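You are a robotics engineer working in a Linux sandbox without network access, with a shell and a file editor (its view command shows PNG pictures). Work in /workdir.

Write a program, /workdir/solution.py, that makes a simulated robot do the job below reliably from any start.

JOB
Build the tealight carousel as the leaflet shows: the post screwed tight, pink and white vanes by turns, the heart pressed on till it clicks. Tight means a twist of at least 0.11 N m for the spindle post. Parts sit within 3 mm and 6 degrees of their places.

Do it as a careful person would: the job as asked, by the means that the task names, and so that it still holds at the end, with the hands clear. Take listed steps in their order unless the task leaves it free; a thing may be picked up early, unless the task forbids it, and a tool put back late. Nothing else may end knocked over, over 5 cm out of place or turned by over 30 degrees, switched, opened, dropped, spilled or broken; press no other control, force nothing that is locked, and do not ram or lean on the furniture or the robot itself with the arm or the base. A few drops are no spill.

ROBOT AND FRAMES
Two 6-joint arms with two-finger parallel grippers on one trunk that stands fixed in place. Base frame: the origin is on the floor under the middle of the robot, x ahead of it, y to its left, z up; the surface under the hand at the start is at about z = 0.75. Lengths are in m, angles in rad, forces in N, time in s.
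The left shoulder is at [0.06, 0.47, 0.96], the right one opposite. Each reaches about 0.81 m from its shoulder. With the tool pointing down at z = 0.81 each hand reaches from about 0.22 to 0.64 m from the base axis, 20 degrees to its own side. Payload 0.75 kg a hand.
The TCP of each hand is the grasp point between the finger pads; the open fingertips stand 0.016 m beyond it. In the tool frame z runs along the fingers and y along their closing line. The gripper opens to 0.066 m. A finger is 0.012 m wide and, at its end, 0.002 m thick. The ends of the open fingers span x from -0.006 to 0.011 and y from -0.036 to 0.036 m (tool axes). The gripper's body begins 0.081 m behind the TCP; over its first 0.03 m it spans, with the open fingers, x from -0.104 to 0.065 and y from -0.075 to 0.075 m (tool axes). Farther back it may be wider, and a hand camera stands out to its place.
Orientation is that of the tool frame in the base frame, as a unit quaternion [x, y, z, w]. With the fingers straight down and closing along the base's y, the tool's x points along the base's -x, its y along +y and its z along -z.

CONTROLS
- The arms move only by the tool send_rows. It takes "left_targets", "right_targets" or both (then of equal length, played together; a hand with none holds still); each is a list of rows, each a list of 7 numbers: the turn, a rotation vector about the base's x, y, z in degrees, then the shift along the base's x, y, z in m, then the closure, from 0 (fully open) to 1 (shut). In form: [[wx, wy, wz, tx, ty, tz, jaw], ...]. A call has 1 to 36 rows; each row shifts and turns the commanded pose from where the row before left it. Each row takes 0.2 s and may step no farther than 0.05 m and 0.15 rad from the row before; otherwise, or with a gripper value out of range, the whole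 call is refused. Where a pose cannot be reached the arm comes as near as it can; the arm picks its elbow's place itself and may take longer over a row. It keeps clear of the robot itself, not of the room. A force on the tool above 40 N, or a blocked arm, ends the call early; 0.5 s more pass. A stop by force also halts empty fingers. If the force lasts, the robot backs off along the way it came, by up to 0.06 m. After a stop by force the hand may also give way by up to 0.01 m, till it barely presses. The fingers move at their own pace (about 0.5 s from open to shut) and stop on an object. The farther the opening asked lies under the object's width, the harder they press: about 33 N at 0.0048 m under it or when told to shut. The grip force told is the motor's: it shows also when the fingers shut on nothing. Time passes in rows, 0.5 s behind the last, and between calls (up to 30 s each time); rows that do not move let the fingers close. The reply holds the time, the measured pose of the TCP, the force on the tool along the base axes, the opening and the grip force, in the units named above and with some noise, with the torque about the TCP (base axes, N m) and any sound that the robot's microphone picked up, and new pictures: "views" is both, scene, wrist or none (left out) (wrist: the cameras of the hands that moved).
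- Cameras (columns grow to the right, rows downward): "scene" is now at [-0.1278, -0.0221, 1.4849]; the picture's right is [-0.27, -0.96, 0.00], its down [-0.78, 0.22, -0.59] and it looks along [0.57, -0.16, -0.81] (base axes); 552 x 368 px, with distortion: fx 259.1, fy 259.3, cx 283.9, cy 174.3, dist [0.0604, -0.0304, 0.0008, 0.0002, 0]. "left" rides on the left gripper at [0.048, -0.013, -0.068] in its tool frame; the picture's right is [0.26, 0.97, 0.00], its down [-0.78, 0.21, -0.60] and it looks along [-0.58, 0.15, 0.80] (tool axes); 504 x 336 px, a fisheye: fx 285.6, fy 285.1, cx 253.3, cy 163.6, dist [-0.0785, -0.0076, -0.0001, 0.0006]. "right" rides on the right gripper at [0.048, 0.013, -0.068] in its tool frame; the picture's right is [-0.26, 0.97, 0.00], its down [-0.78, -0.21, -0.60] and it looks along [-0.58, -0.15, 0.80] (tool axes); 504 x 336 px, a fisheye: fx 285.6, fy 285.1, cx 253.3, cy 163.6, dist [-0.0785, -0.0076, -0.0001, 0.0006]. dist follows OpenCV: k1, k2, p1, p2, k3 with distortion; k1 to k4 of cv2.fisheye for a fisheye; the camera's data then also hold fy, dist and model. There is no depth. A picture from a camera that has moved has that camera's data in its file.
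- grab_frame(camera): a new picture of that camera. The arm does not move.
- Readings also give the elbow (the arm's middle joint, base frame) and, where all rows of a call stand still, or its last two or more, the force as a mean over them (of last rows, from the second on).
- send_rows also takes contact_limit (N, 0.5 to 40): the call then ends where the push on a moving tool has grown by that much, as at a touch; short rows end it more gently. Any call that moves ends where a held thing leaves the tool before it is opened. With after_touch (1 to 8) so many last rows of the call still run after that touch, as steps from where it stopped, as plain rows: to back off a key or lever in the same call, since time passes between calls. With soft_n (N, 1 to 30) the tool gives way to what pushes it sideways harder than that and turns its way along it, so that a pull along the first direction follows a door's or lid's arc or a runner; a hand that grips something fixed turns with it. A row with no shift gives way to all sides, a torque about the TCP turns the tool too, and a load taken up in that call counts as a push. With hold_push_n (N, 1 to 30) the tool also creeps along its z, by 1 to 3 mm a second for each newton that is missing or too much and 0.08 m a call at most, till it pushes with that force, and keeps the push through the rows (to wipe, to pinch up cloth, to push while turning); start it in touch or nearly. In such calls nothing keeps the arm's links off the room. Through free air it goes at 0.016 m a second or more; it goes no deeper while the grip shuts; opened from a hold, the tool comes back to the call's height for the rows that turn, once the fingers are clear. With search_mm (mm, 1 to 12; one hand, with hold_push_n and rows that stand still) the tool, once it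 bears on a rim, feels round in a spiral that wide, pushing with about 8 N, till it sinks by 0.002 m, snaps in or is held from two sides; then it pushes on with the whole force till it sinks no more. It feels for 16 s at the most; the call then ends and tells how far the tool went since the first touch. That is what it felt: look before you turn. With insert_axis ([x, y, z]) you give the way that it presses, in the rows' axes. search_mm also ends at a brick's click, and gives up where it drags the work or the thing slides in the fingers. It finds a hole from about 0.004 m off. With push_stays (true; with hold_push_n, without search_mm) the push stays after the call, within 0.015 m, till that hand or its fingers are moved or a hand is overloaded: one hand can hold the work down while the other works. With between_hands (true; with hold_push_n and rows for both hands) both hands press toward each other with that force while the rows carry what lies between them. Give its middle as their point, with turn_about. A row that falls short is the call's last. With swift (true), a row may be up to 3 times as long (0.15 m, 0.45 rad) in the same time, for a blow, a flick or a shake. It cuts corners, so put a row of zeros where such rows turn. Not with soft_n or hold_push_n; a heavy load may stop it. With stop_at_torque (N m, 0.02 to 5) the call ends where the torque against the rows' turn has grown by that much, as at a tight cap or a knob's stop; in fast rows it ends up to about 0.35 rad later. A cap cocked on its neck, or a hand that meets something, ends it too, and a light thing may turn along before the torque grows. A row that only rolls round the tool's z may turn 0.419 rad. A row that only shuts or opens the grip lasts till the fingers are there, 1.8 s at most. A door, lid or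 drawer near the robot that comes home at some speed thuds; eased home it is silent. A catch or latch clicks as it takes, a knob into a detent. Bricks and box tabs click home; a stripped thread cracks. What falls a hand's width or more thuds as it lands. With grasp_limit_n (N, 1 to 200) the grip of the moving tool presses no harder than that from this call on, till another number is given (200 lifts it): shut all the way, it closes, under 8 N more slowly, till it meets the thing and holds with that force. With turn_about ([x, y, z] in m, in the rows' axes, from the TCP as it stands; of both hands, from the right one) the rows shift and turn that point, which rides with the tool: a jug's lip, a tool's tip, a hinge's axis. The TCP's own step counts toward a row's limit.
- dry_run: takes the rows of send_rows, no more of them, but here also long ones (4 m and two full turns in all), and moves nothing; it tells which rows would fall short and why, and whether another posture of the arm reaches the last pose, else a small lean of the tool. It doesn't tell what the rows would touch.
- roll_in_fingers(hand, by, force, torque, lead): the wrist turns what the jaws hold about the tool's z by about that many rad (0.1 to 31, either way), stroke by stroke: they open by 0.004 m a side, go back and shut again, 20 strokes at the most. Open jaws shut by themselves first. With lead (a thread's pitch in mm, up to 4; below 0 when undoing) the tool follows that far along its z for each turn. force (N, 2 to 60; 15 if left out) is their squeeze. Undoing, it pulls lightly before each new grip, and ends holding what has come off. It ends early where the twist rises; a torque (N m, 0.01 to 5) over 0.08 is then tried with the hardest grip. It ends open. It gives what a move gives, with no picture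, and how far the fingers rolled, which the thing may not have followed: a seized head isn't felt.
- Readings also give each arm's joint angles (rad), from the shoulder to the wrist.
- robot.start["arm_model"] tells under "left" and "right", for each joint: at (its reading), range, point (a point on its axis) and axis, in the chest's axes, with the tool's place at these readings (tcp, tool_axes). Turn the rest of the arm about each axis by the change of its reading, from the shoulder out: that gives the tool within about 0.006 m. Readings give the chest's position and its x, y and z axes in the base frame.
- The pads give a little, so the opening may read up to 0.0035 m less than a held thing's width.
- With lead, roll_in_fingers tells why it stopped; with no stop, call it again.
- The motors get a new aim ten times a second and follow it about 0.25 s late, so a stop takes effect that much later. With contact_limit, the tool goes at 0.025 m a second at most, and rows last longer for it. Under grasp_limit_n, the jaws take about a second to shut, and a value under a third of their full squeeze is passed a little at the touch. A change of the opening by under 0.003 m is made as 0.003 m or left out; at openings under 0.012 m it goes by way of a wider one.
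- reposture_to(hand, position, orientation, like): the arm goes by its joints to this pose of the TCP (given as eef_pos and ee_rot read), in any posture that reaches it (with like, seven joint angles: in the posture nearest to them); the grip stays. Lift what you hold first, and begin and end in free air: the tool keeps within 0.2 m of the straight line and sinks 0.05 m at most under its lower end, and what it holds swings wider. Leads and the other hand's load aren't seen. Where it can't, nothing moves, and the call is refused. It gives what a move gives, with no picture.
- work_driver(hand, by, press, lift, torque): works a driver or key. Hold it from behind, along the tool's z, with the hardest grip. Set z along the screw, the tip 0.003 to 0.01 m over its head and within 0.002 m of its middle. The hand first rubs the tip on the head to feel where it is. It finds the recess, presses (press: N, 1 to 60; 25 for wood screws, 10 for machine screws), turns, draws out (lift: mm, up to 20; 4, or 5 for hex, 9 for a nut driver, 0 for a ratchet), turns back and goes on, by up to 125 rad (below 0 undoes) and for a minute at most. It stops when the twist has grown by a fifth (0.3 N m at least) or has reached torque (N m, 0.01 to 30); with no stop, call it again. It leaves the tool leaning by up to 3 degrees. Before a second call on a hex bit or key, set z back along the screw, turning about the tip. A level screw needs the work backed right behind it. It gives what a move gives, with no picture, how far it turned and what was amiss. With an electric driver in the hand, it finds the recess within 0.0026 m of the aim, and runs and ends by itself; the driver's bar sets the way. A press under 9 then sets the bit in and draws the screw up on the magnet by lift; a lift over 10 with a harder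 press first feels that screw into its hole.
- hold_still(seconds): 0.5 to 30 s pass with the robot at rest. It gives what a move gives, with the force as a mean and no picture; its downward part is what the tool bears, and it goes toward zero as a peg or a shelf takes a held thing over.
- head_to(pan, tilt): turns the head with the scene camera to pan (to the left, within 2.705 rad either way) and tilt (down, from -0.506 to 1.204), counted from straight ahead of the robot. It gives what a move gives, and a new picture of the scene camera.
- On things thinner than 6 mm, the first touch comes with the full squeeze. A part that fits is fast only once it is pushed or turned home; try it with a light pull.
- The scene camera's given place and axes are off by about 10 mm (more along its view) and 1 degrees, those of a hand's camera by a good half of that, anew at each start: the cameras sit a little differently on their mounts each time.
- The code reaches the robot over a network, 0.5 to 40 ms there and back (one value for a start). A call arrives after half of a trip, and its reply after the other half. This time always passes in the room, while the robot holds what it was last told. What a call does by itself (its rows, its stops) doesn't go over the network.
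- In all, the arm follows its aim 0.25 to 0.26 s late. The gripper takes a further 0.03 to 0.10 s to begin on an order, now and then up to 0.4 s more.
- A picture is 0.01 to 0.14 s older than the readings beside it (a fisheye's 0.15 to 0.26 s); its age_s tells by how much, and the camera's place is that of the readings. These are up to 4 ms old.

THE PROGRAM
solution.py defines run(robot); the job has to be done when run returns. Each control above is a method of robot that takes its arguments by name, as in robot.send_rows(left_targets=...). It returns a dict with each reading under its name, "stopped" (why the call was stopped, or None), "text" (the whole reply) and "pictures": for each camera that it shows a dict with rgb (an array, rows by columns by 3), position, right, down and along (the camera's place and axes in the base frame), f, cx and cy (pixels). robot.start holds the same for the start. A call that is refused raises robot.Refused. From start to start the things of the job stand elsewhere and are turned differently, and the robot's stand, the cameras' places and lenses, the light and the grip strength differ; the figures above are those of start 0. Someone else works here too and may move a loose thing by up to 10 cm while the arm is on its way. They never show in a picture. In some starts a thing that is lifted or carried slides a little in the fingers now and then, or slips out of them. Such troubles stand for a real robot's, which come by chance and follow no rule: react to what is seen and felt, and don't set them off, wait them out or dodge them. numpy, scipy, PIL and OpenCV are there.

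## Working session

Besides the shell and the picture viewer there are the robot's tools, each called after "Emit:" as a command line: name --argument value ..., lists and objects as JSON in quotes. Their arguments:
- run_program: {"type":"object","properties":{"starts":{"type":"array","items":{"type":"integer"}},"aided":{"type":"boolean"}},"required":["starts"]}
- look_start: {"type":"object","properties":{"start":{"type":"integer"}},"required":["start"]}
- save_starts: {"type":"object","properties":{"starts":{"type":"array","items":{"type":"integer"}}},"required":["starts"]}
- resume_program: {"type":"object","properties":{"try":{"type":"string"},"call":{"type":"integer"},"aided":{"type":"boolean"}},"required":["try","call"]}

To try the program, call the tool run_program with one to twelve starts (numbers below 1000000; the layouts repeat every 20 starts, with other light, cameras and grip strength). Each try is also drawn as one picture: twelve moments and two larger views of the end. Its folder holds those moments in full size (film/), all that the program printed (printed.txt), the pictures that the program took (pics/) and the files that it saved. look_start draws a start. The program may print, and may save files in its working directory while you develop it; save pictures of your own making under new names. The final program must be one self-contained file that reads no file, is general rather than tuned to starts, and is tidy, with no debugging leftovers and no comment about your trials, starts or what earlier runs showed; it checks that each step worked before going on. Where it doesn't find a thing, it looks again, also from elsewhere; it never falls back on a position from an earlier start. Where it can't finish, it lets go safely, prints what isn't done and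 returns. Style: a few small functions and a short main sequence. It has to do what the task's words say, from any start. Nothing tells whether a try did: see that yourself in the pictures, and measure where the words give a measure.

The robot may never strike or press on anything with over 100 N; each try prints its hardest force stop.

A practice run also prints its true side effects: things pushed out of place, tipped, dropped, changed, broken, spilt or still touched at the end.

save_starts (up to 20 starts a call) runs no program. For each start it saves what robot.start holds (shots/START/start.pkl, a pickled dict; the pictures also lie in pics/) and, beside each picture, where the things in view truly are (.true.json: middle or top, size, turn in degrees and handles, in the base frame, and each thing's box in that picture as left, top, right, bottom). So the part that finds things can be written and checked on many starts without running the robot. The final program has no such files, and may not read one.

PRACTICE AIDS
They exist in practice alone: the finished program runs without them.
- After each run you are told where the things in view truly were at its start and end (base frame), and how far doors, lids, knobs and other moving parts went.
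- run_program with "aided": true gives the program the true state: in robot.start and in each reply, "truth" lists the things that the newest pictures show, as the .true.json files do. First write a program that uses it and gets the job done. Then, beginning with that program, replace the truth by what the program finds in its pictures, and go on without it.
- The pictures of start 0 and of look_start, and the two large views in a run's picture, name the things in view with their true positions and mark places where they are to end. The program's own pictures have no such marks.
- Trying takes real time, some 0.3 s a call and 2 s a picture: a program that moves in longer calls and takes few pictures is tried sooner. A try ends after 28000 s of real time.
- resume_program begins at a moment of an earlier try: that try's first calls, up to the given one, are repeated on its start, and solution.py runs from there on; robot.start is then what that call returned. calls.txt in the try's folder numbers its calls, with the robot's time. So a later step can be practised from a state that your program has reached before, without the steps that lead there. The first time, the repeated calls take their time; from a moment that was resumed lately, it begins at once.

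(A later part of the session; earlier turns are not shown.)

```bash
cd /workdir; diff -r /tmp/src_043 src | head -300
```

```text
diff -r /tmp/src_043/e_parts.py src/e_parts.py
60c60
<            around([lying(roll) for roll in range(-165, 180, 30)], 15), (0, 12, -12)) for colour in VANES],
---
>            around([lying(roll) for roll in range(-165, 180, 30)], 15), (0, 12, -12, 24, -24)) for colour in VANES],
diff -r /tmp/src_043/f_cell.py src/f_cell.py
20a21,25
> def parked(arm):
>     sign = np.sign(arm.shoulder[1])
>     return pose(arm.shoulder * [1, 1, 0] + [0.26, -0.02 * sign, 0.25]) @ aim(-5 * sign, 0)
> 
> 
71,72c76,77
<         def above(tool, height):
<             inward = unit((arm.shoulder - tool[:3, 3]) * [1, 1, 0])
---
>         def clear_of(tool, back, height):
>             tool, inward = tool @ shift(z=-back), unit((arm.shoulder - tool[:3, 3]) * [1, 1, 0])
74c79,80
<             return next((q for q in options if q[2] > 25), options[-1])
---
>             above = next((q for q in options if q[2] > 25), options[-1])
>             return [arm.calibration.joints(tool)] * bool(back) + [above] * bool(height)
82,84c88,89
<         for margin, (first, last) in itertools.product((ends - 3 * MM, min(ends - 3 * MM, 6 * MM)), heights):
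<             between = [above(tool, height) for tool, height in ((arm.pose, first), (goal, last)) if height]
<             path = [arm.q, *between, arm.calibration.joints(goal)]
---
>         for back, margin, (first, last) in itertools.product((0, 0.06), (ends - 3 * MM, min(ends - 3 * MM, 6 * MM)), heights):
>             path = [arm.q, *clear_of(arm.pose, back, first), *clear_of(goal, back, last)[::-1], arm.calibration.joints(goal)]
90a96
>             arm.mishaps.append(arm.calibration.joints(goal))
101,104c107,110
<         sign = np.sign(arm.shoulder[1])
<         aside = pose(arm.shoulder * [1, 1, 0] + [0.26, -0.02 * sign, 0.25]) @ aim(-5 * sign, 0)
<         if np.linalg.norm(difference(aside, arm.pose)[:3]) > 0.03:
<             self.travel(arm, aside)
---
>         """Takes the hand aside. Where the other hand bars the way, that goes first."""
>         if np.linalg.norm(difference(parked(arm), arm.pose)[:3]) > 0.03 and not self.visit(arm, [parked(arm)]):
>             for hand in (self.other(arm), arm):
>                 self.travel(hand, parked(hand))
diff -r /tmp/src_043/g_plan.py src/g_plan.py
7a8
> LIFTS = [shift(z=height) for height in (0.017, 0.034, 0.05)]
43,44c44,46
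<     """Whether the open hand can come in and out with the part lying at a pose; if asked, also past the finished rotor."""
<     limbs = (limb for back in (0, 0.012, 0.03, 0.05) for limb in arm.limbs(at @ grasp.tool @ shift(z=-back), gap))
---
>     """Whether the hand can come in and lift the part lying at a pose; if asked, also past the finished rotor."""
>     tools = [at @ grasp.tool @ shift(z=-back) for back in (0, 0.012, 0.03, 0.05)] + [lift @ at @ grasp.tool for lift in LIFTS]
>     limbs = (limb for tool in tools for limb in arm.limbs(tool, gap))
48a51,56
> def covered(cell, part):
>     """Whether the part would take a loose neighbour along if it were lifted."""
>     above = [other for other in cell.loose(*LAST_PARTS) if other is not part and other.middle[2] > part.middle[2] + 3 * MM]
>     return any(clearance(part.shape, lift @ part.pose, other.shape, other.pose, 0) < -MM for other in above for lift in LIFTS)
> 
> 
50a59,60
>     if covered(cell, part):
>         return None
60c70,71
<                            + (roll / 14) ** 2 for roll in rolls])
---
>                            + (roll / 13) ** 4 for roll in rolls])
>         costs[1:, :, 3:] = np.inf
diff -r /tmp/src_043/h_skills.py src/h_skills.py
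87c87
<     carry.arm.line(shift(z=0.05) @ carry.arm.pose, free=False)
---
>     carry.arm.line(LIFTS[-1] @ carry.arm.pose, free=False)
diff -r /tmp/src_043/j_main.py src/j_main.py
75c75
<             ("the hub on the spindle", set_hub)]
---
>             ("the hub on the spindle", set_hub), ("room under the rotor", make_room)]
```

```bash
cd /workdir; cat src/e_parts.py src/f_cell.py
```

```text
# ---------------------------------------------------------------- finding the parts

Grasp = namedtuple("Grasp", "tool width fits")
Kind = namedtuple("Kind", "name shape colour count sure force grasps rests leans rolls falls", defaults=[(0,), []])


def pinches(point, width, frames, leans, fits=True, rolls=(0,)):
    """Grasps with the fingertips at a point (mm) of the part. Those that fit serve to set it into its place."""
    return [Grasp(pose(np.multiply(point, MM)) @ frame @ aim(0, lean, roll) @ pose(-TIP), width * MM, fits)
            for frame in frames for lean in leans for roll in rolls]


def about(start, step):
    return [turn("z", yaw) for yaw in range(start, 360, step)]


def lying(roll, pitch=0):
    return turn("y", pitch) @ turn("x", roll)


LEVEL = [np.eye(4)]
EITHER_WAY = (0, 180)
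VANE_GRASPS = (pinches((3, 0, 4.5), 9.6, LEVEL, (-44, -36, -28, -20), True, EITHER_WAY)
               + pinches((3, 0, 4.5), 9.6, LEVEL, (0, 15, 30), False, EITHER_WAY)
               + pinches((17, 0, 4.5), 9.6, LEVEL, (-30, -15, 0, 15), False, EITHER_WAY)
               + pinches((17, 0, 8.1), 9.6, [lying(180)], (-15, 0, 15), False, EITHER_WAY)
               + pinches((16, 1.5, 6.3), 12.6, [lying(90)], (-30, -15, 0, 15, 30), False, EITHER_WAY)
               + pinches((24, 1.5, 6.3), 12.6, [lying(90)], (-30, -15, 0, 15, 30), False, EITHER_WAY)
               + pinches((58, -5.3, 3.6), 1.8, [lying(118)], (-25, 0, 25), False, EITHER_WAY)
               + pinches((0, 0, -5.5), 7, [lying(180) @ turn("z", 90)], (-60, -45, -30, 0, 30, 45, 60), False, EITHER_WAY))
HEART_GRASPS = [grasp for sign in (1, -1) for grasp in (
    pinches((0, 1.5 * sign, 8.5), 15.8, [turn("z", 90 * sign)], [52], True, EITHER_WAY)
    + pinches((0, 1.5 * sign, 8.5), 15.8, [turn("z", 90 * sign)], (70, 85, 100, 115, 130, 142), False, EITHER_WAY)
    + pinches((0, 1.5 * sign, 21), 42.4, [lying(94 * sign)], (-48, -35, -20, 20, 35, 48), False, EITHER_WAY)
    + pinches((1.5 * sign, 0, 8.5), 15.8, [turn("z", 90 - 90 * sign)], (40, 52), True, EITHER_WAY)
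    + pinches((1.5 * sign, 0, 8.5), 15.8, [turn("z", 90 - 90 * sign)], (75, 95, 115), False, EITHER_WAY))]
POST_GRASPS = (pinches((0, 0, 82), 24.2, about(0, 15), (32, 38, 45))
               + pinches((0, -2, 84), 24.2, about(240, 15)[:5], (45, 52, 70, 90, 110), False, EITHER_WAY))
TEALIGHT_GRASPS = (pinches((0, 0, 6.5), 38, about(0, 20), (0, 12, 24, 34))
                   + pinches((0, 0, 10.5), 38, about(0, 40), (0, 12, 24), False)
                   + pinches((0, -3, 8.5), 38, about(250, 20)[:3], (70, 90, 114), False, EITHER_WAY)
                   + pinches((0, 0, 9), 38, about(0, 30), (135, 158), False, EITHER_WAY))


def around(rotations, step):
    return [yaw @ rotation for rotation in rotations for yaw in about(0, step)]


KINDS = {kind.name: kind for kind in (
    Kind("plinth", PLINTH, "grey", 1, 0.62, 0, [], [], about(0, 15)[:6]),
    Kind("post", POST, "gold", 1, 0.62, 200, POST_GRASPS, LEVEL, LEVEL + around([lying(90)], 15), falls=[lying(90)]),
    Kind("hub", HUB, "brown", 1, 0.62, 200, pinches((0, 0, 7), 57.2, about(30, 60), (15, 25, 32, 40, 48)), LEVEL,
         about(0, 15)[:4]),
    Kind("heart", HEART, "red", 1, 0.62, 200, HEART_GRASPS, [lying(94), lying(-94)], around([lying(94), lying(0, 76)], 20),
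         falls=[lying(0, 76), lying(0, -76)]),
    *[Kind(colour + " vane", VANES[colour], colour, 3, 0.75, 200, VANE_GRASPS,
           [lying(-38, 11), lying(-74, -6), lying(-100, -13), lying(170)],
           around([lying(roll) for roll in range(-165, 180, 30)], 15), (0, 12, -12, 24, -24)) for colour in VANES],
    Kind("tealight", TEALIGHT, "wax", 4, 0.82, 14, TEALIGHT_GRASPS, LEVEL, LEVEL, falls=[lying(56), lying(158)]))}


def grounded(shape, at):
    """The pose raised or lowered till the shape just touches the board."""
    return shift(z=-place(at, shape.corners)[:, 2].min()) @ at


def seeds(views, kind, known, raised):
    """The small spots that have the part's colour in most pictures: on and round the board or, raised, on what is built."""
    plinth, top = known[0].middle, max(place(part.pose, part.shape.corners)[:, 2].max() for part in known)
    if raised:
        grid = plinth[:2] + np.mgrid[-112:113:4, -112:113:4].transpose(1, 2, 0) * MM
        heights = np.arange(26 * MM, top + 25 * MM, 8 * MM)
    else:
        grid = np.mgrid[-260:191:4, -480:481:4].transpose(1, 2, 0) * MM
        heights = np.array((60, 12) if kind.name == "post" else (3, 14, 26)) * MM
    merits, found = [], []
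    for height in heights:
        evidence = np.array([view.evidence(kind.colour, np.dstack([grid, np.full(grid.shape[:2], height)])) for view in views])
        agreement = cv2.GaussianBlur(evidence.sum(0) / (np.abs(evidence).sum(0) + 1), (0, 0), 1.0)
        merits.append(np.minimum(cv2.morphologyEx(agreement, cv2.MORPH_TOPHAT, np.ones((14, 14))), agreement + 0.7))
    merit = np.max(merits, 0)
    merit[(np.linalg.norm(grid - plinth[:2], axis=2) < 92 * MM) & (kind.colour in ("white", "wax", "gold") and not raised)] = 0
    while len(found) < 20 and merit.max() > 0.3:
        peak = np.argmax(merit)
        blobs = cv2.connectedComponents((merit > 0.55 * merit.max()).astype(np.uint8))[1]
        away = np.linalg.norm(grid - grid.reshape(-1, 2)[peak], axis=2)
        blob = (blobs == blobs.flat[peak]) & (away < 1.6 * kind.shape.radius)
        found.append(np.r_[grid[blob].mean(0), raised * heights[np.array(merits)[:, blob].sum(1).argmax()]])
        merit[np.minimum(away, np.linalg.norm(grid - found[-1][:2], axis=2)) < 25 * MM] = 0
    return found


def wax_shows(views, at):
    """Whether the face of a tealight is rosy or has the dark wick in its middle."""
    face = place(at, np.c_[np.mgrid[-9:10, -9:10].reshape(2, -1).T, np.full(361, 16)] * MM)
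    seen = np.array([sample(view.rgb, view.project(face)[None])[0] for view in views
                     if angle(view.pose[:3, 3] - at[:3, 3], at[:3, 2]) < 55])
    return not len(seen) or np.median(seen @ [1, -1, 0]) > 15 or np.any(seen.sum(2).min(1) < 0.88 * np.median(seen.sum(2), 1))


def as_fallen(views, kind, at):
    """The pose of a round part that is not upright, tipped about its own x axis. A tealight showing no wax is on its wick."""
    if kind.name not in ("post", "tealight") or at[2, 2] > 0.98:
        return at
    if kind.name == "tealight" and at[2, 2] > 0.85 and at[2, 3] > 2 * MM and not wax_shows(views, at):
        at = at @ shift(z=16 * MM) @ turn("x", 180)
    return pose(at[:3, 3]) @ turn("z", heading(at[:3, 2]) + 90) @ lying(angle(at[:3, 2], UP))


def weigh(views, kind, guess):
    """The fit from this guess and its merit."""
    found = fit(views, kind.shape, guess, spread(4, 10), (10, 7, 5, 3, 2), [(BOARD, np.eye(4))])
    sunk = ramp(-clearance(kind.shape, found.pose, ROOM, np.eye(4), 0), 0, 4 * MM)
    merit = (1 - 0.7 * sunk) * found.support ** 3 * coverage(views, kind.shape, found.pose[None])[0] / max(len(views), 1)
    return merit, kind, found._replace(pose=as_fallen(views, kind, found.pose))


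def best_views(views, spot):
    views = [view for view in views if view.shows(np.array([spot + 15 * MM * UP]))[0]]
    return sorted(views, key=lambda view: np.linalg.norm((view.pose[:3, 3] - spot)[:2]))[:5]


def in_rings(views, plinth):
    """The fits of the tealights that may have fallen into the rings, with their merits."""
    fits = [fit(best_views(views, at[:3, 3]), WAX, at, spread(1.5, 6), (5, 3, 2)) for at in plinth.pose @ np.array(RINGS)]
    kind = KINDS["tealight"]._replace(sure=0.35)
    return [(found.support, kind, found) for found in fits if found.pose[2, 3] > 13 * MM and found.pose[2, 2] > 0.94]


def examine(views, kind, spot):
    """The poses in which a part of this kind best explains what the pictures show round a spot."""
    views = best_views(views, spot)
    middle = np.concatenate([spots for colour, spots, _ in kind.shape.skin if colour == kind.colour]).mean(0)
    poses = [pose(spot - place(at, middle)) @ at for at in kind.leans]
    poses = np.array([at if spot[2] else grounded(kind.shape, at) for at in poses])
    scores, options = coverage(views, kind.shape, poses), []
    for attempt in range(8):
        if views and np.isfinite(scores.max()) and (attempt < 2 or 0.22 < max(option[2].support for option in options) < 0.8):
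            guess = poses[np.argmax(scores)]
            scores[np.einsum("ijk,jk->i", poses[:, :3, :3], guess[:3, :3]) > 2.2] = -np.inf
            at = search(lambda trials: coverage(views, kind.shape, trials @ pose(-middle)),
                        guess @ pose(middle), spread(7, 12), 6, 80)
            options.append(weigh(views, kind, at @ pose(-middle)))
            if "vane" in kind.name and options[-1][2].support > 0.45:
                options.append(weigh(views, kind, options[-1][2].pose @ shift(z=12.8 * MM) @ turn("x", 180)))
    return options


class Part:
    """A thing of the kit. Its pose is kept relative to what carries it: a hand, another part or (None) the board.

    Once it has entered its place it is not lifted again; begun then tells how to take hold of it and where it is to go.
    """

    def __init__(self, kind, at):
        self.kind, self.shape, self.at = kind, kind.shape, at
        self.on, self.grasp, self.source, self.begun, self.fitted = None, None, None, None, False

    @property
    def pose(self):
        return self.on.pose @ self.at if self.on else self.at

    @property
    def middle(self):
        return place(self.pose, self.shape.middle)

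    @property
    def held(self):
        return isinstance(self.on, Arm)

    def put(self, at, on=None):
        self.at, self.on = inverse(on.pose) @ at if on else at, on


def find_parts(views, known, fallen):
    """The parts that the pictures show and that the known ones still lack: the clear ones at once, then the best of the rest.

    Where something may have fallen, they are also looked for on what is built.
    """
    def lacking(kind):
        return kind.count - sum(part.kind.name == kind.name for part in parts)

    def admit(options, slack):
        for merit, kind, found in sorted(options, key=lambda option: -option[0]):
            new = Part(KINDS[kind.name], found.pose)
            buried = np.linalg.norm((new.middle - known[0].middle)[:2]) < 75 * MM and new.middle[2] < 18 * MM
            doubled = any(np.linalg.norm(new.middle - part.middle) < 24 * MM for part in parts)
            if merit > 0 and found.support > kind.sure - slack and lacking(kind) and not buried and not doubled:
                new.found = merit, found  # dev
                parts.append(new)

    def taken(kind, spot):
        ways = [place(p.pose, p.shape.points) - spot for p in parts if p.kind.name == kind.name]
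        return any(np.linalg.norm(way * [1, 1, 0.4], axis=1).min() < 0.012 for way in ways)

    parts, unclear = list(known), []
    for raised in (False, True)[:1 + fallen]:
        for kind in filter(lacking, KINDS.values()):
            if raised and kind.shape is TEALIGHT:
                admit(in_rings(views, known[0]), 0.0)
                kind = kind._replace(shape=WAX, colour="rosy", sure=0.54)
            for spot in seeds(views, kind, known, raised):
                if lacking(kind) and not taken(kind, spot):
                    options = examine(views, kind, spot)
                    admit(options, 0.0)
                    unclear += options
    admit(unclear, 0.12)
    return parts[len(known):]


# ---------------------------------------------------------------- the work cell (origin: on the board under the plinth)

WORKING_RANGE = np.array([[-85, -90, 25, -125, 13, -162], [85, 78, 150, 125, 120, 162]])


def strain(q, slack=0):
    """How awkward a posture is; infinite where it lies more than slack outside the arm's working range."""
    _, _, elbow, twist, pitch, roll = np.moveaxis(q, -1, 0)
    works = np.all((q > WORKING_RANGE[0] - slack) & (q < WORKING_RANGE[1] + slack), -1)
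    cost = 3 * ramp(-elbow, -50, -25) ** 2 + 3 * ramp(-pitch, -30, -13) ** 2 + (twist / 90) ** 2 + (roll / 160) ** 4
    return np.where(works, cost, np.inf)


def viewpoint(target, rotation, distance):
    """The tool pose from which the hand's camera sees the target just beyond the fingertips."""
    return pose(target) @ rotation @ shift(*-(np.array([0.048, 0, -0.068]) + distance * unit(np.array([-0.42, 0, 0.9]))))


def parked(arm):
    sign = np.sign(arm.shoulder[1])
    return pose(arm.shoulder * [1, 1, 0] + [0.26, -0.02 * sign, 0.25]) @ aim(-5 * sign, 0)


def find_board(view, guess, doubt):
    """The pose near guess that puts the teal board and the gap of its plinth where the picture has them."""
    grid = np.mgrid[-232:193:14, -420:421:14].reshape(2, -1).T
    radius = np.linalg.norm(grid, axis=1)
    spots = np.c_[grid, 12.0 * (radius < 84)] * MM
    teal = (np.abs(grid - [-20, 0]) < [170, 380]).all(1) & (radius > 84)
    weights = np.where(teal, 1.0, -1.0) * np.where(np.abs(radius - 84) < 30, 3, 1)
    return search(lambda poses: view.evidence("teal", place(poses, spots)) @ weights, guess, doubt, 8, 300)


class Cell:
    """The two arms and what is known of the things on the board."""

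    def __init__(self, robot):
        self.robot, self.plinth, self.parts = robot, Part(KINDS["plinth"], np.eye(4)), []
        picture = robot.head_to(pan=0.0, tilt=0.9)["pictures"]["scene"]
        view = View(picture, camera_of(picture))
        self.base = inverse(find_board(view, shift(0.5, 0, 0.759), spread((70, 100, 0.1), (0.01, 0.01, 8))))
        self.arms = {side: Arm(robot, side, self.base) for side in SHOULDERS}

    def other(self, arm):
        return self.arms["left" if arm.side == "right" else "right"]

    def loose(self, *names):
        return [part for part in self.parts if part.kind.name in names and not part.fitted]

    def fitted(self, *names):
        return [part for part in self.parts if part.kind.name in names and part.fitted]

    def room_for(self, shape, at, enough, ignoring=()):
        parts = [(p.shape, p.pose) for p in self.parts if p not in ignoring and not p.held]
        for thing in [(FIXTURES, np.eye(4)), (TRUNK, self.base)] + parts:
            enough = clearance(shape, at, *thing, enough)
        return enough

    def bulk(self, arm, tool):
        """The forearm, the hand and its load at a tool pose."""
        return arm.limbs(tool, arm.gap) + [(p.shape, tool @ p.at) for p in self.parts if p.on is arm]

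    def leeway(self, arm, tool, enough):
        """How far the hand and its load keep from everything at a tool pose; the other hand counts as wider than it is."""
        other = self.other(arm)
        for load in self.bulk(arm, tool):
            enough = self.room_for(*load, enough)
            for thing in self.bulk(other, other.pose):
                enough = clearance(*load, *thing, enough + 0.025) - 0.025
        return enough

    def route(self, arm, goal):
        """The joint angles that take the hand to a pose in free air, straight or by way of higher places; None where none do."""
        def clear_of(tool, back, height):
            tool, inward = tool @ shift(z=-back), unit((arm.shoulder - tool[:3, 3]) * [1, 1, 0])
            options = [arm.calibration.joints(pose(height * UP + k * inward) @ tool) for k in (0, 0.02, 0.05, 0.1)]
            above = next((q for q in options if q[2] > 25), options[-1])
            return [arm.calibration.joints(tool)] * bool(back) + [above] * bool(height)

        def passable(path, margin):
            return all(self.leeway(arm, arm.calibration.tool(q), margin + MM) >= margin for start, end in zip(path, path[1:])
                       for q in np.linspace(start, end, int(np.abs(end - start).max() / 2.5) + 2)[1:])

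        ends = min(self.leeway(arm, tool, 0.02) for tool in (arm.pose, goal))
        heights = sorted(itertools.product((0, 0.04, 0.09, 0.16, 0.24), repeat=2), key=sum)
        for back, margin, (first, last) in itertools.product((0, 0.06), (ends - 3 * MM, min(ends - 3 * MM, 6 * MM)), heights):
            path = [arm.q, *clear_of(arm.pose, back, first), *clear_of(goal, back, last)[::-1], arm.calibration.joints(goal)]
            if passable(path, margin):
                return path[1:]
        return None

    def travel(self, arm, goal):
        if not self.visit(arm, [goal]):
            arm.mishaps.append(arm.calibration.joints(goal))
            raise Trouble("the %s arm finds no free way" % arm.side)

    def visit(self, arm, goals):
        """Takes the hand to the first of the poses to which there is a free way. Returns whether there was one."""
        path = next(filter(None, (self.route(arm, goal) for goal in itertools.islice(goals, 4))), None)
        if path:
            arm.swing(path)
        return bool(path)

    def park(self, arm):
        """Takes the hand aside. Where the other hand bars the way, that goes first."""
        if np.linalg.norm(difference(parked(arm), arm.pose)[:3]) > 0.03 and not self.visit(arm, [parked(arm)]):
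            for hand in (self.other(arm), arm):
                self.travel(hand, parked(hand))

    def look(self, *arms):
        """Takes a picture with each of these hands and tunes their calibration by it."""
        reply = self.robot.send_rows(views="wrist", **{arm.side + "_targets": [[0.0] * 6 + [arm.jaw]] for arm in arms})
        for arm in self.arms.values():
            arm.read(reply)
        return [self.register(arm, reply["pictures"][arm.side]) for arm in arms]

    def register(self, arm, picture):
        view, known = View(picture, np.eye(4)), arm.calibration
        if known.pictures < 6 and arm.gap > 0.06:
            known.learn(view, arm.shape, known.lens, (5, 3, 2) if known.pictures else (30, 20, 12, 8, 5, 3, 2))

        def camera(state):
            return known.tool(arm.q, state) @ known.lens(state)

        view.pose = camera(known.state)
        view.screens = [(a.shape, a.pose) for a in self.arms.values()] + [(p.shape, p.pose) for p in self.parts]
        if not known.pictures:
            doubt = known.doubt
            known.learn(view, KIT, camera, (12, 8, 5, 3, 2), find_board(view, np.eye(4), 3 * known.expected(camera)[1]))
            known.doubt = doubt
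        found = known.learn(view, BOARD if self.parts else KIT, camera, (16, 12, 8, 5, 3, 2) if known.pictures < 4 else (5, 3, 2))
        view.found = found  # dev
        note("       reg", arm.side, "%.2f" % found.support, found.count, difference(found.pose, np.eye(4))[:3] * 1000)  # dev
        view.screens = [(a.shape, a.pose) for a in self.arms.values()]
        known.pictures += found.support > 0.3
        return view

    def survey(self, variety):
        """Pictures of the whole board, beginning with the plinth. With variety they are taken from other places."""
        views = []
        for arm in self.arms.values():
            self.park(self.other(arm))
            arm.grip(OPEN)
            sign, towards = np.sign(arm.shoulder[1]), heading(-arm.shoulder)
            stations = [(0, 0, towards, 18, 0, 0.27), (0, 0, towards, 25, 60, 0.25), (0, 0, towards + 25 * sign, 20, -60, 0.25),
                        (-140, 90, towards / 2, -8, 0, 0.27), (-130, 280, 0, -10, 0, 0.27), (-30, 340, -50 * sign, -15, 0, 0.27),
                        (40, 310, 0, -5, 0, 0.27), (-10, 180, towards, -5, 0, 0.27), (70, 110, towards, 12, 0, 0.28)]
            stations = stations + variety * RANDOM.normal(0, [45, 45, 20, 6, 20, 0], (len(stations), 6))
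            for x, y, azimuth, tilt, roll, distance in stations:
                options = [viewpoint([x * MM, sign * y * MM, 0], aim(azimuth, tilt + more, roll), distance + farther)
                           for farther in (0, 0.04, 0.08) for more in (0, 6, 12, 20)]
                easy = (tool for tool in options if strain(arm.calibration.joints(tool)) < 3)
                if self.visit(arm, (tool for tool in easy if self.leeway(arm, tool, 0.021) > 0.02)):
                    views += self.look(arm)
        return views
```

```bash
cd /workdir; cat src/g_plan.py src/i_steps.py src/j_main.py
```

```text
# ---------------------------------------------------------------- choosing grasps

Carry = namedtuple("Carry", "arm grasp gap roll to final")
VANE_NAMES = ("pink vane", "white vane")
LAST_PARTS = (*VANE_NAMES, "heart")
LIFTS = [shift(z=height) for height in (0.017, 0.034, 0.05)]


def rolled(degrees):
    """A vane turns like this about its bar when fingers shut on it askew, or let it go short of its rest."""
    return shift(z=6.3 * MM) @ turn("x", degrees) @ shift(z=-6.3 * MM)


def on_plinth(cell, part):
    return np.linalg.norm((part.middle - cell.plinth.middle)[:2]) < 84 * MM and part.middle[2] > 18 * MM


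def resting_places(cell, part):
    """Poses on free spots of the board in which the part could be put down for a new grasp."""
    shape = part.shape
    things = np.concatenate([BOARD.points[BOARD.points[:, 2] > MM]]
                            + [place(p.pose, p.shape.points) for p in cell.parts if p is not part])
    spots = [spot for spot in itertools.product(np.arange(-0.13, 0.111, 0.04), np.arange(-0.32, 0.321, 0.04))
             if np.linalg.norm(spot - cell.plinth.pose[:2, 3]) > 0.15
             and np.linalg.norm(things[:, :2] - spot, axis=1).min() > shape.radius + 0.006]
    fallen = all(angle(part.pose[2, :3], rest[2, :3]) > 40 for rest in part.kind.rests)
    poses = [grounded(shape, at @ pose(-shape.middle)) for at in around(part.kind.rests + part.kind.falls * fallen, 20)]
    return [shift(*spot) @ at for spot in spots for at in poses]


def hold_costs(poses, arm, grasp, gap, floor):
    """How awkward the grasp is with the part in each of the poses. Postures like those of earlier mishaps cost more."""
    tools, costs = poses @ grasp.tool, np.full(len(poses), np.inf)
    fair = np.flatnonzero(tools[:, 2, 2] < -0.45)
    fair = fair[(tools[fair, 2, :3] @ hand_shape(round(gap / MM)).corners.T).min(1) + tools[fair, 2, 3] > floor[fair]]
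    q = arm.calibration.rough_joints(tools[fair])
    costs[fair] = strain(q) + sum(3 * np.exp(-((q - mishap) ** 2).sum(-1) / 1500) for mishap in arm.mishaps)
    return costs


def graspable(cell, part, at, arm, grasp, gap, margin, rotor=False):
    """Whether the hand can come in and lift the part lying at a pose; if asked, also past the finished rotor."""
    tools = [at @ grasp.tool @ shift(z=-back) for back in (0, 0.012, 0.03, 0.05)] + [lift @ at @ grasp.tool for lift in LIFTS]
    limbs = (limb for tool in tools for limb in arm.limbs(tool, gap))
    return all(cell.room_for(*limb, 2 * margin, [part]) >= margin
               and not (rotor and clearance(*limb, CAROUSEL, cell.plinth.pose, 2 * margin) < margin) for limb in limbs)


def covered(cell, part):
    """Whether the part would take a loose neighbour along if it were lifted."""
    above = [other for other in cell.loose(*LAST_PARTS) if other is not part and other.middle[2] > part.middle[2] + 3 * MM]
    return any(clearance(part.shape, lift @ part.pose, other.shape, other.pose, 0) < -MM for other in above for lift in LIFTS)


def plan(cell, part, goals, fitting=True):
    """The first carry on the easiest way to one of the goals, where need be by putting the part down and grasping it anew."""
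    if covered(cell, part):
        return None
    rotor = fitting and part.kind.name in LAST_PARTS and not on_plinth(cell, part)
    holds = list(itertools.product(cell.arms.values(), part.kind.grasps))
    rolls, places = part.kind.rolls, resting_places(cell, part)
    for stops, spare, margin in (([], 11 * MM, 4 * MM), (places, 11 * MM, 4 * MM), (places, 7 * MM, MM)):
        poses = np.array([part.pose, *goals, *stops])
        final = np.isin(np.arange(len(poses)), np.arange(len(goals)) + 1)
        gaps = [min(grasp.width + spare, OPEN) for _, grasp in holds]
        floor = np.where(np.arange(len(poses)), margin - 1.8 * MM, -9 * MM)
        costs = np.dstack([np.transpose([hold_costs(poses @ rolled(roll), *hold, gap, floor) for hold, gap in zip(holds, gaps)])
                           + (roll / 13) ** 4 for roll in rolls])
        costs[1:, :, 3:] = np.inf
        costs[final] *= 1 + fitting
        costs[final | (poses[:, 2, 2] > 0.97), :, 1:] = np.inf
        costs[:, [abs(grasp.tool[0, 1]) > 0.9 for _, grasp in holds], 1:] = np.inf
        costs[np.ix_(final, [fitting and not grasp.fits for _, grasp in holds])] = np.inf
        best, checked = costs.min(2), set()
        while route := [(p, h, costs[p, h].argmin()) for p, h in easiest(best, final)]:
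            for p, h, r in route:
                if (p, h, r) not in checked and not (final[p] and fitting):
                    checked.add((p, h, r))
                    if not graspable(cell, part, poses[p] @ rolled(rolls[r]), *holds[h], gaps[h], margin, rotor):
                        costs[p, h, r] = np.inf
                        best[p, h] = costs[p, h].min()
                        break
            else:
                (_, h, first), (p, _, second) = route[:2]
                return Carry(*holds[h], gaps[h], rolled(rolls[first]), poses[p] @ rolled(rolls[second]), final[p])
    return None


def easiest(costs, final, carries=4):
    """The cheapest chain of (pose, hold) pairs that leads from the first pose to a final one."""
    ahead = [np.where(final, 0.0, np.inf)]
    for _ in range(carries):
        ahead.append(np.minimum(ahead[0], (costs + (costs + ahead[-1][:, None]).min(0)).min(1) + 4))
    p, route = 0, []
    while np.isfinite(ahead.pop()[p]) and not final[p]:
        totals = costs[p] + costs + ahead[-1][:, None]
        to, h = np.unravel_index(np.argmin(totals), totals.shape)
        route += [(p, h), (to, h)]
        p = to
    return route


# ---------------------------------------------------------------- the leaflet's steps

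POST_SET, POST_HOME = shift(z=28.8 * MM), shift(z=21.5 * MM)
HUB_HOME, HEART_HOME = shift(z=97.7 * MM), shift(z=24.1 * MM)


def vacant(base, seats, parts):
    return [seat for seat in seats if all(np.linalg.norm((base.pose @ seat - part.pose)[:3, 3]) > 0.01 for part in parts)]


def engage(cell, name, base, seats, depth, choose=None):
    """Brings a part of this name into the mouth of a seat, unless one was left there. Returns it, still held, and the seat."""
    for part in cell.loose(name):
        if part.begun:
            take_hold(cell, part, part.begun)
            return part, part.begun.to
    part, carry = prepare(cell, name, seats)
    seat = choose(carry.to) if choose else inverse(base.pose) @ carry.to
    pick(cell, part, carry)
    insert(cell, part, base, seat, depth)
    return part, seat


def fallen_in(cell, name, seats):
    """Whether a part of this name has fallen into one of these seats on the plinth and sits there as it should."""
    for part, seat in itertools.product(cell.loose(name), seats):
        if np.linalg.norm((part.pose - cell.plinth.pose @ seat)[:3, 3]) < 4 * MM:
            first, second = cell.arms.values()
            cell.park(second)
            watch(cell, first, part.middle, [1, 0, 0])
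            watch(cell, second, part.middle, first.eye - part.middle)
            part.put(part.pose, cell.plinth)
            return seated(cell, first, part, cell.plinth, seat)
    return False


def seat_tealight(cell):
    """Lets a tealight go just over a ring. One that catches on the ring is taken up and aimed more to its low side."""
    rings = vacant(cell.plinth, RINGS, cell.fitted("tealight"))
    if fallen_in(cell, "tealight", rings):
        return
    tealight, carry = prepare(cell, "tealight", [cell.plinth.pose @ ring @ yaw for ring in rings for yaw in about(0, 20)])
    seat = inverse(cell.plinth.pose) @ carry.to
    pick(cell, tealight, carry)
    hover(cell, tealight, cell.plinth, seat, 6.4 * MM)
    above, higher = shift(z=8.5 * MM) @ seat, carry.grasp._replace(tool=shift(z=3.5 * MM) @ carry.grasp.tool)
    for _ in range(5):
        align(cell, tealight, cell.plinth, above, 0.45)
        if leave(cell, tealight, cell.plinth, seat):
            return
        above = shift(*5.5 * MM * tealight.at[:2, 2]) @ above
        close_in(tealight, carry.arm, higher, tealight.pose @ higher.tool)
        carry.arm.line(shift(z=0.012) @ carry.arm.pose, free=False)
    raise Trouble("the tealight does not sit in its ring")


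def stand_post(cell):
    if not fallen_in(cell, "post", [POST_SET]):
        post, seat = engage(cell, "post", cell.plinth, [cell.plinth.pose @ POST_SET @ yaw for yaw in about(0, 15)], 4.5 * MM)
        push_home(cell, post, cell.plinth, seat)


def arc(arm, centre, hold, start, end):
    """The joint angles that take a hold round an upright axis."""
    azimuths = np.linspace(start, end, int(abs(end - start) / 6) + 2)[1:]
    return [arm.calibration.joints(pose(centre) @ turn("z", azimuth) @ hold) for azimuth in azimuths]


def window(arm, centre, hold, widest=60):
    """The first and last azimuth at which the arm can keep a hold round an upright axis."""
    azimuths = heading(centre - arm.shoulder) + np.arange(-widest, widest + 1, 5)
    fair = azimuths[strain(arm.calibration.rough_joints(np.array([pose(centre) @ turn("z", a) @ hold for a in azimuths]))) < 3]
    return (fair[0], fair[-1]) if len(fair) else (0, 0)


COLLAR = pinches((2, 0, 81), 24.2, LEVEL, [45])[0]


def stroke(cell, arm, post, start, end, force, look=False):
    """Goes back with open fingers, measures the post if asked to, grips its collar and turns it."""
    arm.grip(COLLAR.width + 12 * MM)
    views = cell.look(arm) if look else []
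    arm.swing(arc(arm, post.pose[:3, 3], COLLAR.tool, heading(arm.pose[:3, 2]), start))
    if look:
        views += cell.look(arm)
        insist(cell, views, cell.plinth, SLACK["plinth"])
        insist(cell, views, post, SLACK["post"])
    centre = post.pose[:3, 3]
    arm.trim(pose(centre) @ turn("z", start) @ COLLAR.tool, TIP, (1.2, 2), 2)
    arm.grip(0, force)
    if abs(arm.gap - COLLAR.width) > 3 * MM or arm.reply[arm.side + "_gripper_force"] < force - 5:
        raise Trouble("the fingers do not hold the post")
    note("  stroke", force, arm.reply[arm.side + "_gripper_force"], post.at[:3, 3] * 1000, arm.gap, truth(cell, "post"), truth(cell, "plinth"))  # dev
    arm.swing(arc(arm, centre, COLLAR.tool, start, end), free=False, rest=False)


def screw_post(cell):
    """Runs the post down with a light grip till it sinks no more, then tightens it with a grip that slips at about 0.2 N m."""
    post = cell.fitted("post")[0]
    arm = max(cell.arms.values(), key=lambda arm: np.ptp(window(arm, post.pose[:3, 3], COLLAR.tool)))
    end, start = window(arm, post.pose[:3, 3], COLLAR.tool)
    middle, height = (start + end) / 2, np.inf
    cell.park(cell.other(arm))
    arm.grip(COLLAR.width + 12 * MM)
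    tool = pose(post.pose[:3, 3]) @ turn("z", middle) @ COLLAR.tool
    cell.travel(arm, tool @ shift(z=-0.04))
    arm.line(tool)
    for _ in range(10):
        stroke(cell, arm, post, start, end, 7, look=True)
        if height - 0.5 * MM < post.at[2, 3] < POST_HOME[2, 3] + MM:
            break
        height = post.at[2, 3]
        for _ in range(int(380 / (start - end))):
            stroke(cell, arm, post, start, end, 7)
    else:
        raise Trouble("the post does not screw down")
    for _ in range(2):
        stroke(cell, arm, post, middle + 20, middle - 20, 20)
    back_off(arm)
    note("SCREWED", truth(cell, "post"), truth(cell, "plinth"))  # dev
    checkpoint(cell, "screwed")  # dev


def set_hub(cell):
    """The hub is set so that a hole faces each arm as nearly as can be."""
    post = cell.fitted("post")[0]
    between = turn("z", np.mean([heading(post.middle - arm.shoulder) for arm in cell.arms.values()]))
    hub, seat = engage(cell, "hub", post, [pose(post.pose[:3, 3]) @ HUB_HOME @ between @ yaw for yaw in about(30, 60)], 39.5 * MM)
    push_home(cell, hub, post, seat)


PUSHERS = [turn("z", -0.2 * skew) @ pose([-0.07, 0, 0.008]) @ aim(skew, 45) @ pose(-TIP) for skew in (0, -22, 22)]


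def spin(cell, hub, degrees):
    """Turns the rotor by up to so many degrees, by pushing a vane with the shut fingertips. Returns whether one was in reach."""
    way, centre, options = np.sign(degrees), hub.pose[:3, 3], []
    for pusher, arm, vane in itertools.product(PUSHERS, cell.arms.values(), cell.fitted(*VANE_NAMES)):
        first, last = window(arm, centre, pusher, 75)
        gap = wrap(heading(-vane.pose[:3, 0]) - 30 * way)
        start = np.clip(gap, first - 5, last + 5)
        if abs(start - gap) < 5:
            options.append((min(abs(degrees) + 14, way * ((last if way > 0 else first) - start)), arm, pusher, start))
    reach, arm, pusher, start = max(options, key=lambda option: option[0], default=(0, None, None, 0))
    if reach < 18:
        return False
    cell.park(cell.other(arm))
    arm.grip(0)
    tool, end = pose(centre) @ turn("z", start) @ pusher, start + way * reach
    cell.travel(arm, tool @ shift(z=-0.055))
    arm.line(tool)
    arm.swing([q for q in arc(arm, centre, pusher, start, end) for _ in range(2)] + arc(arm, centre, pusher, end, end - 10 * way))
    hub.put(pose(centre) @ turn("z", way * (reach - 14)) @ pose(-centre) @ hub.pose, hub.on)
    arm.line(arm.pose @ shift(z=-0.055))
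    arm.grip(OPEN)
    note("spun", arm.side, degrees, start, reach, heading(hub.pose[:3, 0]))  # dev
    watch(cell, arm, hub.middle, [1, 0, 0], nearest=0.2)
    find_rotor(cell, cell.look(arm), hub)
    note("spun to", heading(hub.pose[:3, 0]), truth(cell, "hub"))  # dev
    checkpoint(cell, "spun")  # dev
    return True


def find_rotor(cell, views, hub):
    """Finds out how the rotor stands, by its vanes first and then by the hub."""
    yaws = np.array([turn("z", yaw) for yaw in sorted(range(-51, 52, 3), key=abs)])
    scores = sum(coverage(views, part.shape, hub.pose @ yaws @ part.at) for part in cell.parts if part.on is hub)
    hub.at = hub.at @ yaws[np.argmax(scores)]
    insist(cell, views, hub, SLACK["hub"])


def vane_seats(cell, centre):
    """Where a vane sits when it points at a shoulder: there the pushes of that arm do not turn the hub."""
    return [pose(centre) @ turn("z", heading(arm.shoulder - centre)) @ SOCKETS[0] for arm in cell.arms.values()]


def present(cell, hub, holes, seat):
    """Turns the rotor till one of the holes stands near the seat, always keeping a vane on the near side to turn it by."""
    def effort(option):
        if not vanes or abs(option[1]) < 16:
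            return abs(option[1])
        pushed = np.r_[np.linspace(-30 * np.sign(option[1]), option[1] - 16 * np.sign(option[1]), 90), option[1]]
        farthest = np.abs(wrap(pushed[:, None] + [heading(-vane.pose[:3, 0]) for vane in vanes])).min(1).max()
        return abs(option[1]) + 100 * max(farthest - 100, 0)

    vanes = cell.fitted(*VANE_NAMES)
    for _ in range(9):
        ways = [wrap(heading(seat[:3, 0]) - heading((hub.pose @ hole)[:3, 0])) for hole in holes]
        hole, way = min(((hole, way + more) for hole, way in zip(holes, ways) for more in (0, 360, -360)), key=effort)
        if not vanes or abs(way) < 16 or not spin(cell, hub, way):
            return hole
    raise Trouble("the rotor does not stay where it is turned")


def fit_vane(cell, name):
    """Pink vanes go into every other hole, white ones into the rest."""
    hub, vanes = cell.fitted("hub")[0], cell.fitted(*VANE_NAMES)
    holes = vacant(hub, SOCKETS, vanes)
    if vanes and name == "pink vane":
        holes = [hole for hole in holes if abs(angle(hole[:3, 0], vanes[0].at[:3, 0]) - 120) < 30]
    vane, hole = engage(cell, name, hub, vane_seats(cell, hub.pose[:3, 3]), 13 * MM, partial(present, cell, hub, holes))
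    push_home(cell, vane, hub, hole)


def heart_seats(cell, centre):
    return [pose(centre) @ pose(rotation=cell.plinth.pose[:3, :3]) @ HEART_HOME @ yaw for yaw in about(90, 180)]


def press_heart(cell):
    """Presses the heart on ever harder till it clicks, and checks that it is down once the fingers are off it."""
    hub = cell.fitted("hub")[0]
    for arm in cell.arms.values():
        arm.clicked = False
    heart, seat = engage(cell, "heart", hub, heart_seats(cell, hub.pose[:3, 3]), 15 * MM)
    arm = heart.on
    for _ in range(3):
        bear_down(heart, (2, 5, 8, 11, 13, 15, 17, 20), lambda: arm.clicked)
        if leave(cell, heart, hub, seat, within=1.1 if arm.clicked else 0.5):
            return
        arm.clicked = False
        close_in(heart, arm, heart.grasp, heart.pose @ heart.grasp.tool)
    raise Trouble("the heart does not click home")


def make_room(cell):
    """Moves aside the vanes and the heart where the growing carousel would keep the hands from them."""
    centre = (cell.plinth.pose @ POST_HOME @ HUB_HOME)[:3, 3]
    for part in cell.loose(*LAST_PARTS):
        goals = (heart_seats if part.kind.name == "heart" else vane_seats)(cell, centre)
        for _ in range(3):
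            if plan(cell, part, goals) or not free_up(cell, part):
                break


# ---------------------------------------------------------------- starting afresh after trouble

def put_aside(cell, part):
    """Puts the held part on a free spot of the board as it is held, or else back where it lay."""
    arm, grasp = part.on, part.grasp
    poses = np.array([at @ rolled(roll) for roll in part.kind.rolls for at in resting_places(cell, part)])
    gap = min(grasp.width + 11 * MM, OPEN)
    costs = hold_costs(poses, arm, grasp, gap, np.full(len(poses), 2 * MM)) + np.arange(len(poses)) / len(poses)
    for k in np.argsort(costs)[:np.isfinite(costs).sum()]:
        if graspable(cell, part, poses[k], arm, grasp, gap, 3 * MM, rotor=True):
            return lay_down(cell, part, poses[k])
    return lay_down(cell, part, part.source)


def free_hands(cell):
    """Puts down what a hand still holds and takes the hands into free air."""
    for part in [part for part in cell.parts if part.held]:
        arm = part.on
        arm.grip(0, part.kind.force)
        if arm.gap < 0.3 * part.grasp.width:
            cell.parts.remove(part)
            back_off(arm)
            arm.line(shift(z=0.03) @ arm.pose, free=False)
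        elif part.begun:
            let_go(part, cell.plinth if part.kind.name not in LAST_PARTS else cell.fitted("hub")[0])
        else:
            arm.line(shift(z=0.05) @ arm.pose, free=False)
            sight(cell, cell.look(arm), part, *IN_HAND, spread(5, 15))
            put_aside(cell, part)
    for arm in cell.arms.values():
        if cell.leeway(arm, arm.pose, 0.013) < 0.012:
            back_off(arm)


def find_plinth(cell, views):
    plinth = cell.plinth
    if not sight(cell, views, plinth, SLACK["plinth"]):
        rough = search(lambda poses: coverage(views, PLINTH, poses), plinth.pose, spread((50, 50, 0.1), 0.01), 6, 120)
        fits = [fit(views, PLINTH, rough @ turn("z", yaw), spread((6, 6, 0.1), (0.05, 0.05, 8)), (16, 12, 8, 5, 3, 2))
                for yaw in range(-45, 45, 15)]
        plinth.put(max(fits, key=lambda found: found.support).pose)
        insist(cell, views, plinth, SLACK["plinth"])


def take_stock(cell):
    """Finds out anew where everything is. What is not found is looked for again from other places."""
    first, views = not cell.parts, []
    for arm in cell.arms.values():
        arm.calibration.loosen()
    for round_ in range(3):
        fresh = cell.survey(variety=round_ > 0 or not first)
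        views += fresh
        if round_ == 0:
            cell.parts = cell.parts or [cell.plinth]
            find_plinth(cell, views)
            for hub in cell.fitted("hub"):
                find_rotor(cell, views, hub)
            cell.parts[1:] = [p for p in cell.parts[1:] if p.fitted or on_plinth(cell, p) and sight(cell, views, p, spread(3, 6))]
        for view in fresh:
            view.screens += [(part.shape, part.pose) for part in cell.parts if part.fitted]
        cell.parts += find_parts(views, cell.parts, fallen=not first)
        note("stock", round_, len(cell.parts), [(p.kind.name, np.round(p.middle[:2] * 1000).tolist(), round(p.found[1].support, 2)) for p in cell.parts if not p.fitted and hasattr(p, "found")])  # dev
        if len(cell.parts) == sum(kind.count for kind in KINDS.values()):
            break
    checkpoint(cell, "stock")  # dev


# ---------------------------------------------------------------- the main sequence

SETBACKS = Trouble, ArithmeticError, LookupError, ValueError
STEPS = ([("a tealight in its ring", seat_tealight)] * 4
         + [("room round the plinth", make_room), ("the post on its stud", stand_post), ("the post screwed tight", screw_post),
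            ("the hub on the spindle", set_hub), ("room under the rotor", make_room)]
         + [("a " + name + " in the hub", partial(fit_vane, name=name)) for name in VANE_NAMES for _ in range(3)]
         + [("the heart pressed on", press_heart)])


def attempt(cell, name, step):
    """Takes a step; after any trouble it frees the hands, looks round anew and tries again. Returns whether it is done."""
    for again in range(8):
        try:
            if again or not cell.parts:
                free_hands(cell)
                take_stock(cell)
            note("STEP", name)  # dev
            step(cell)
            return True
        except (*SETBACKS, cell.robot.Refused) as trouble:
            print("Trouble with %s: %s" % (name, trouble))
            note("TROUBLE", trouble, traceback.format_exc().replace("\n", " | ")[-900:])  # dev
            checkpoint(cell, "trouble")  # dev
            for arm in cell.arms.values():
                arm.mishaps.append(arm.q)
    return False


def withdraw(cell):
    """Lets go of everything and takes the hands clear."""
    with contextlib.suppress(*SETBACKS, cell.robot.Refused):
        free_hands(cell)
    for arm in cell.arms.values():
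        with contextlib.suppress(*SETBACKS, cell.robot.Refused):
            arm.grip(OPEN)
            cell.park(arm)


def run(robot):
    cell, steps = Cell(robot), list(STEPS)
    while steps and attempt(cell, *steps[0]):
        steps.pop(0)
    withdraw(cell)
    print("Not done: " + "; ".join(name for name, _ in steps) if steps else "The carousel is built.")
```

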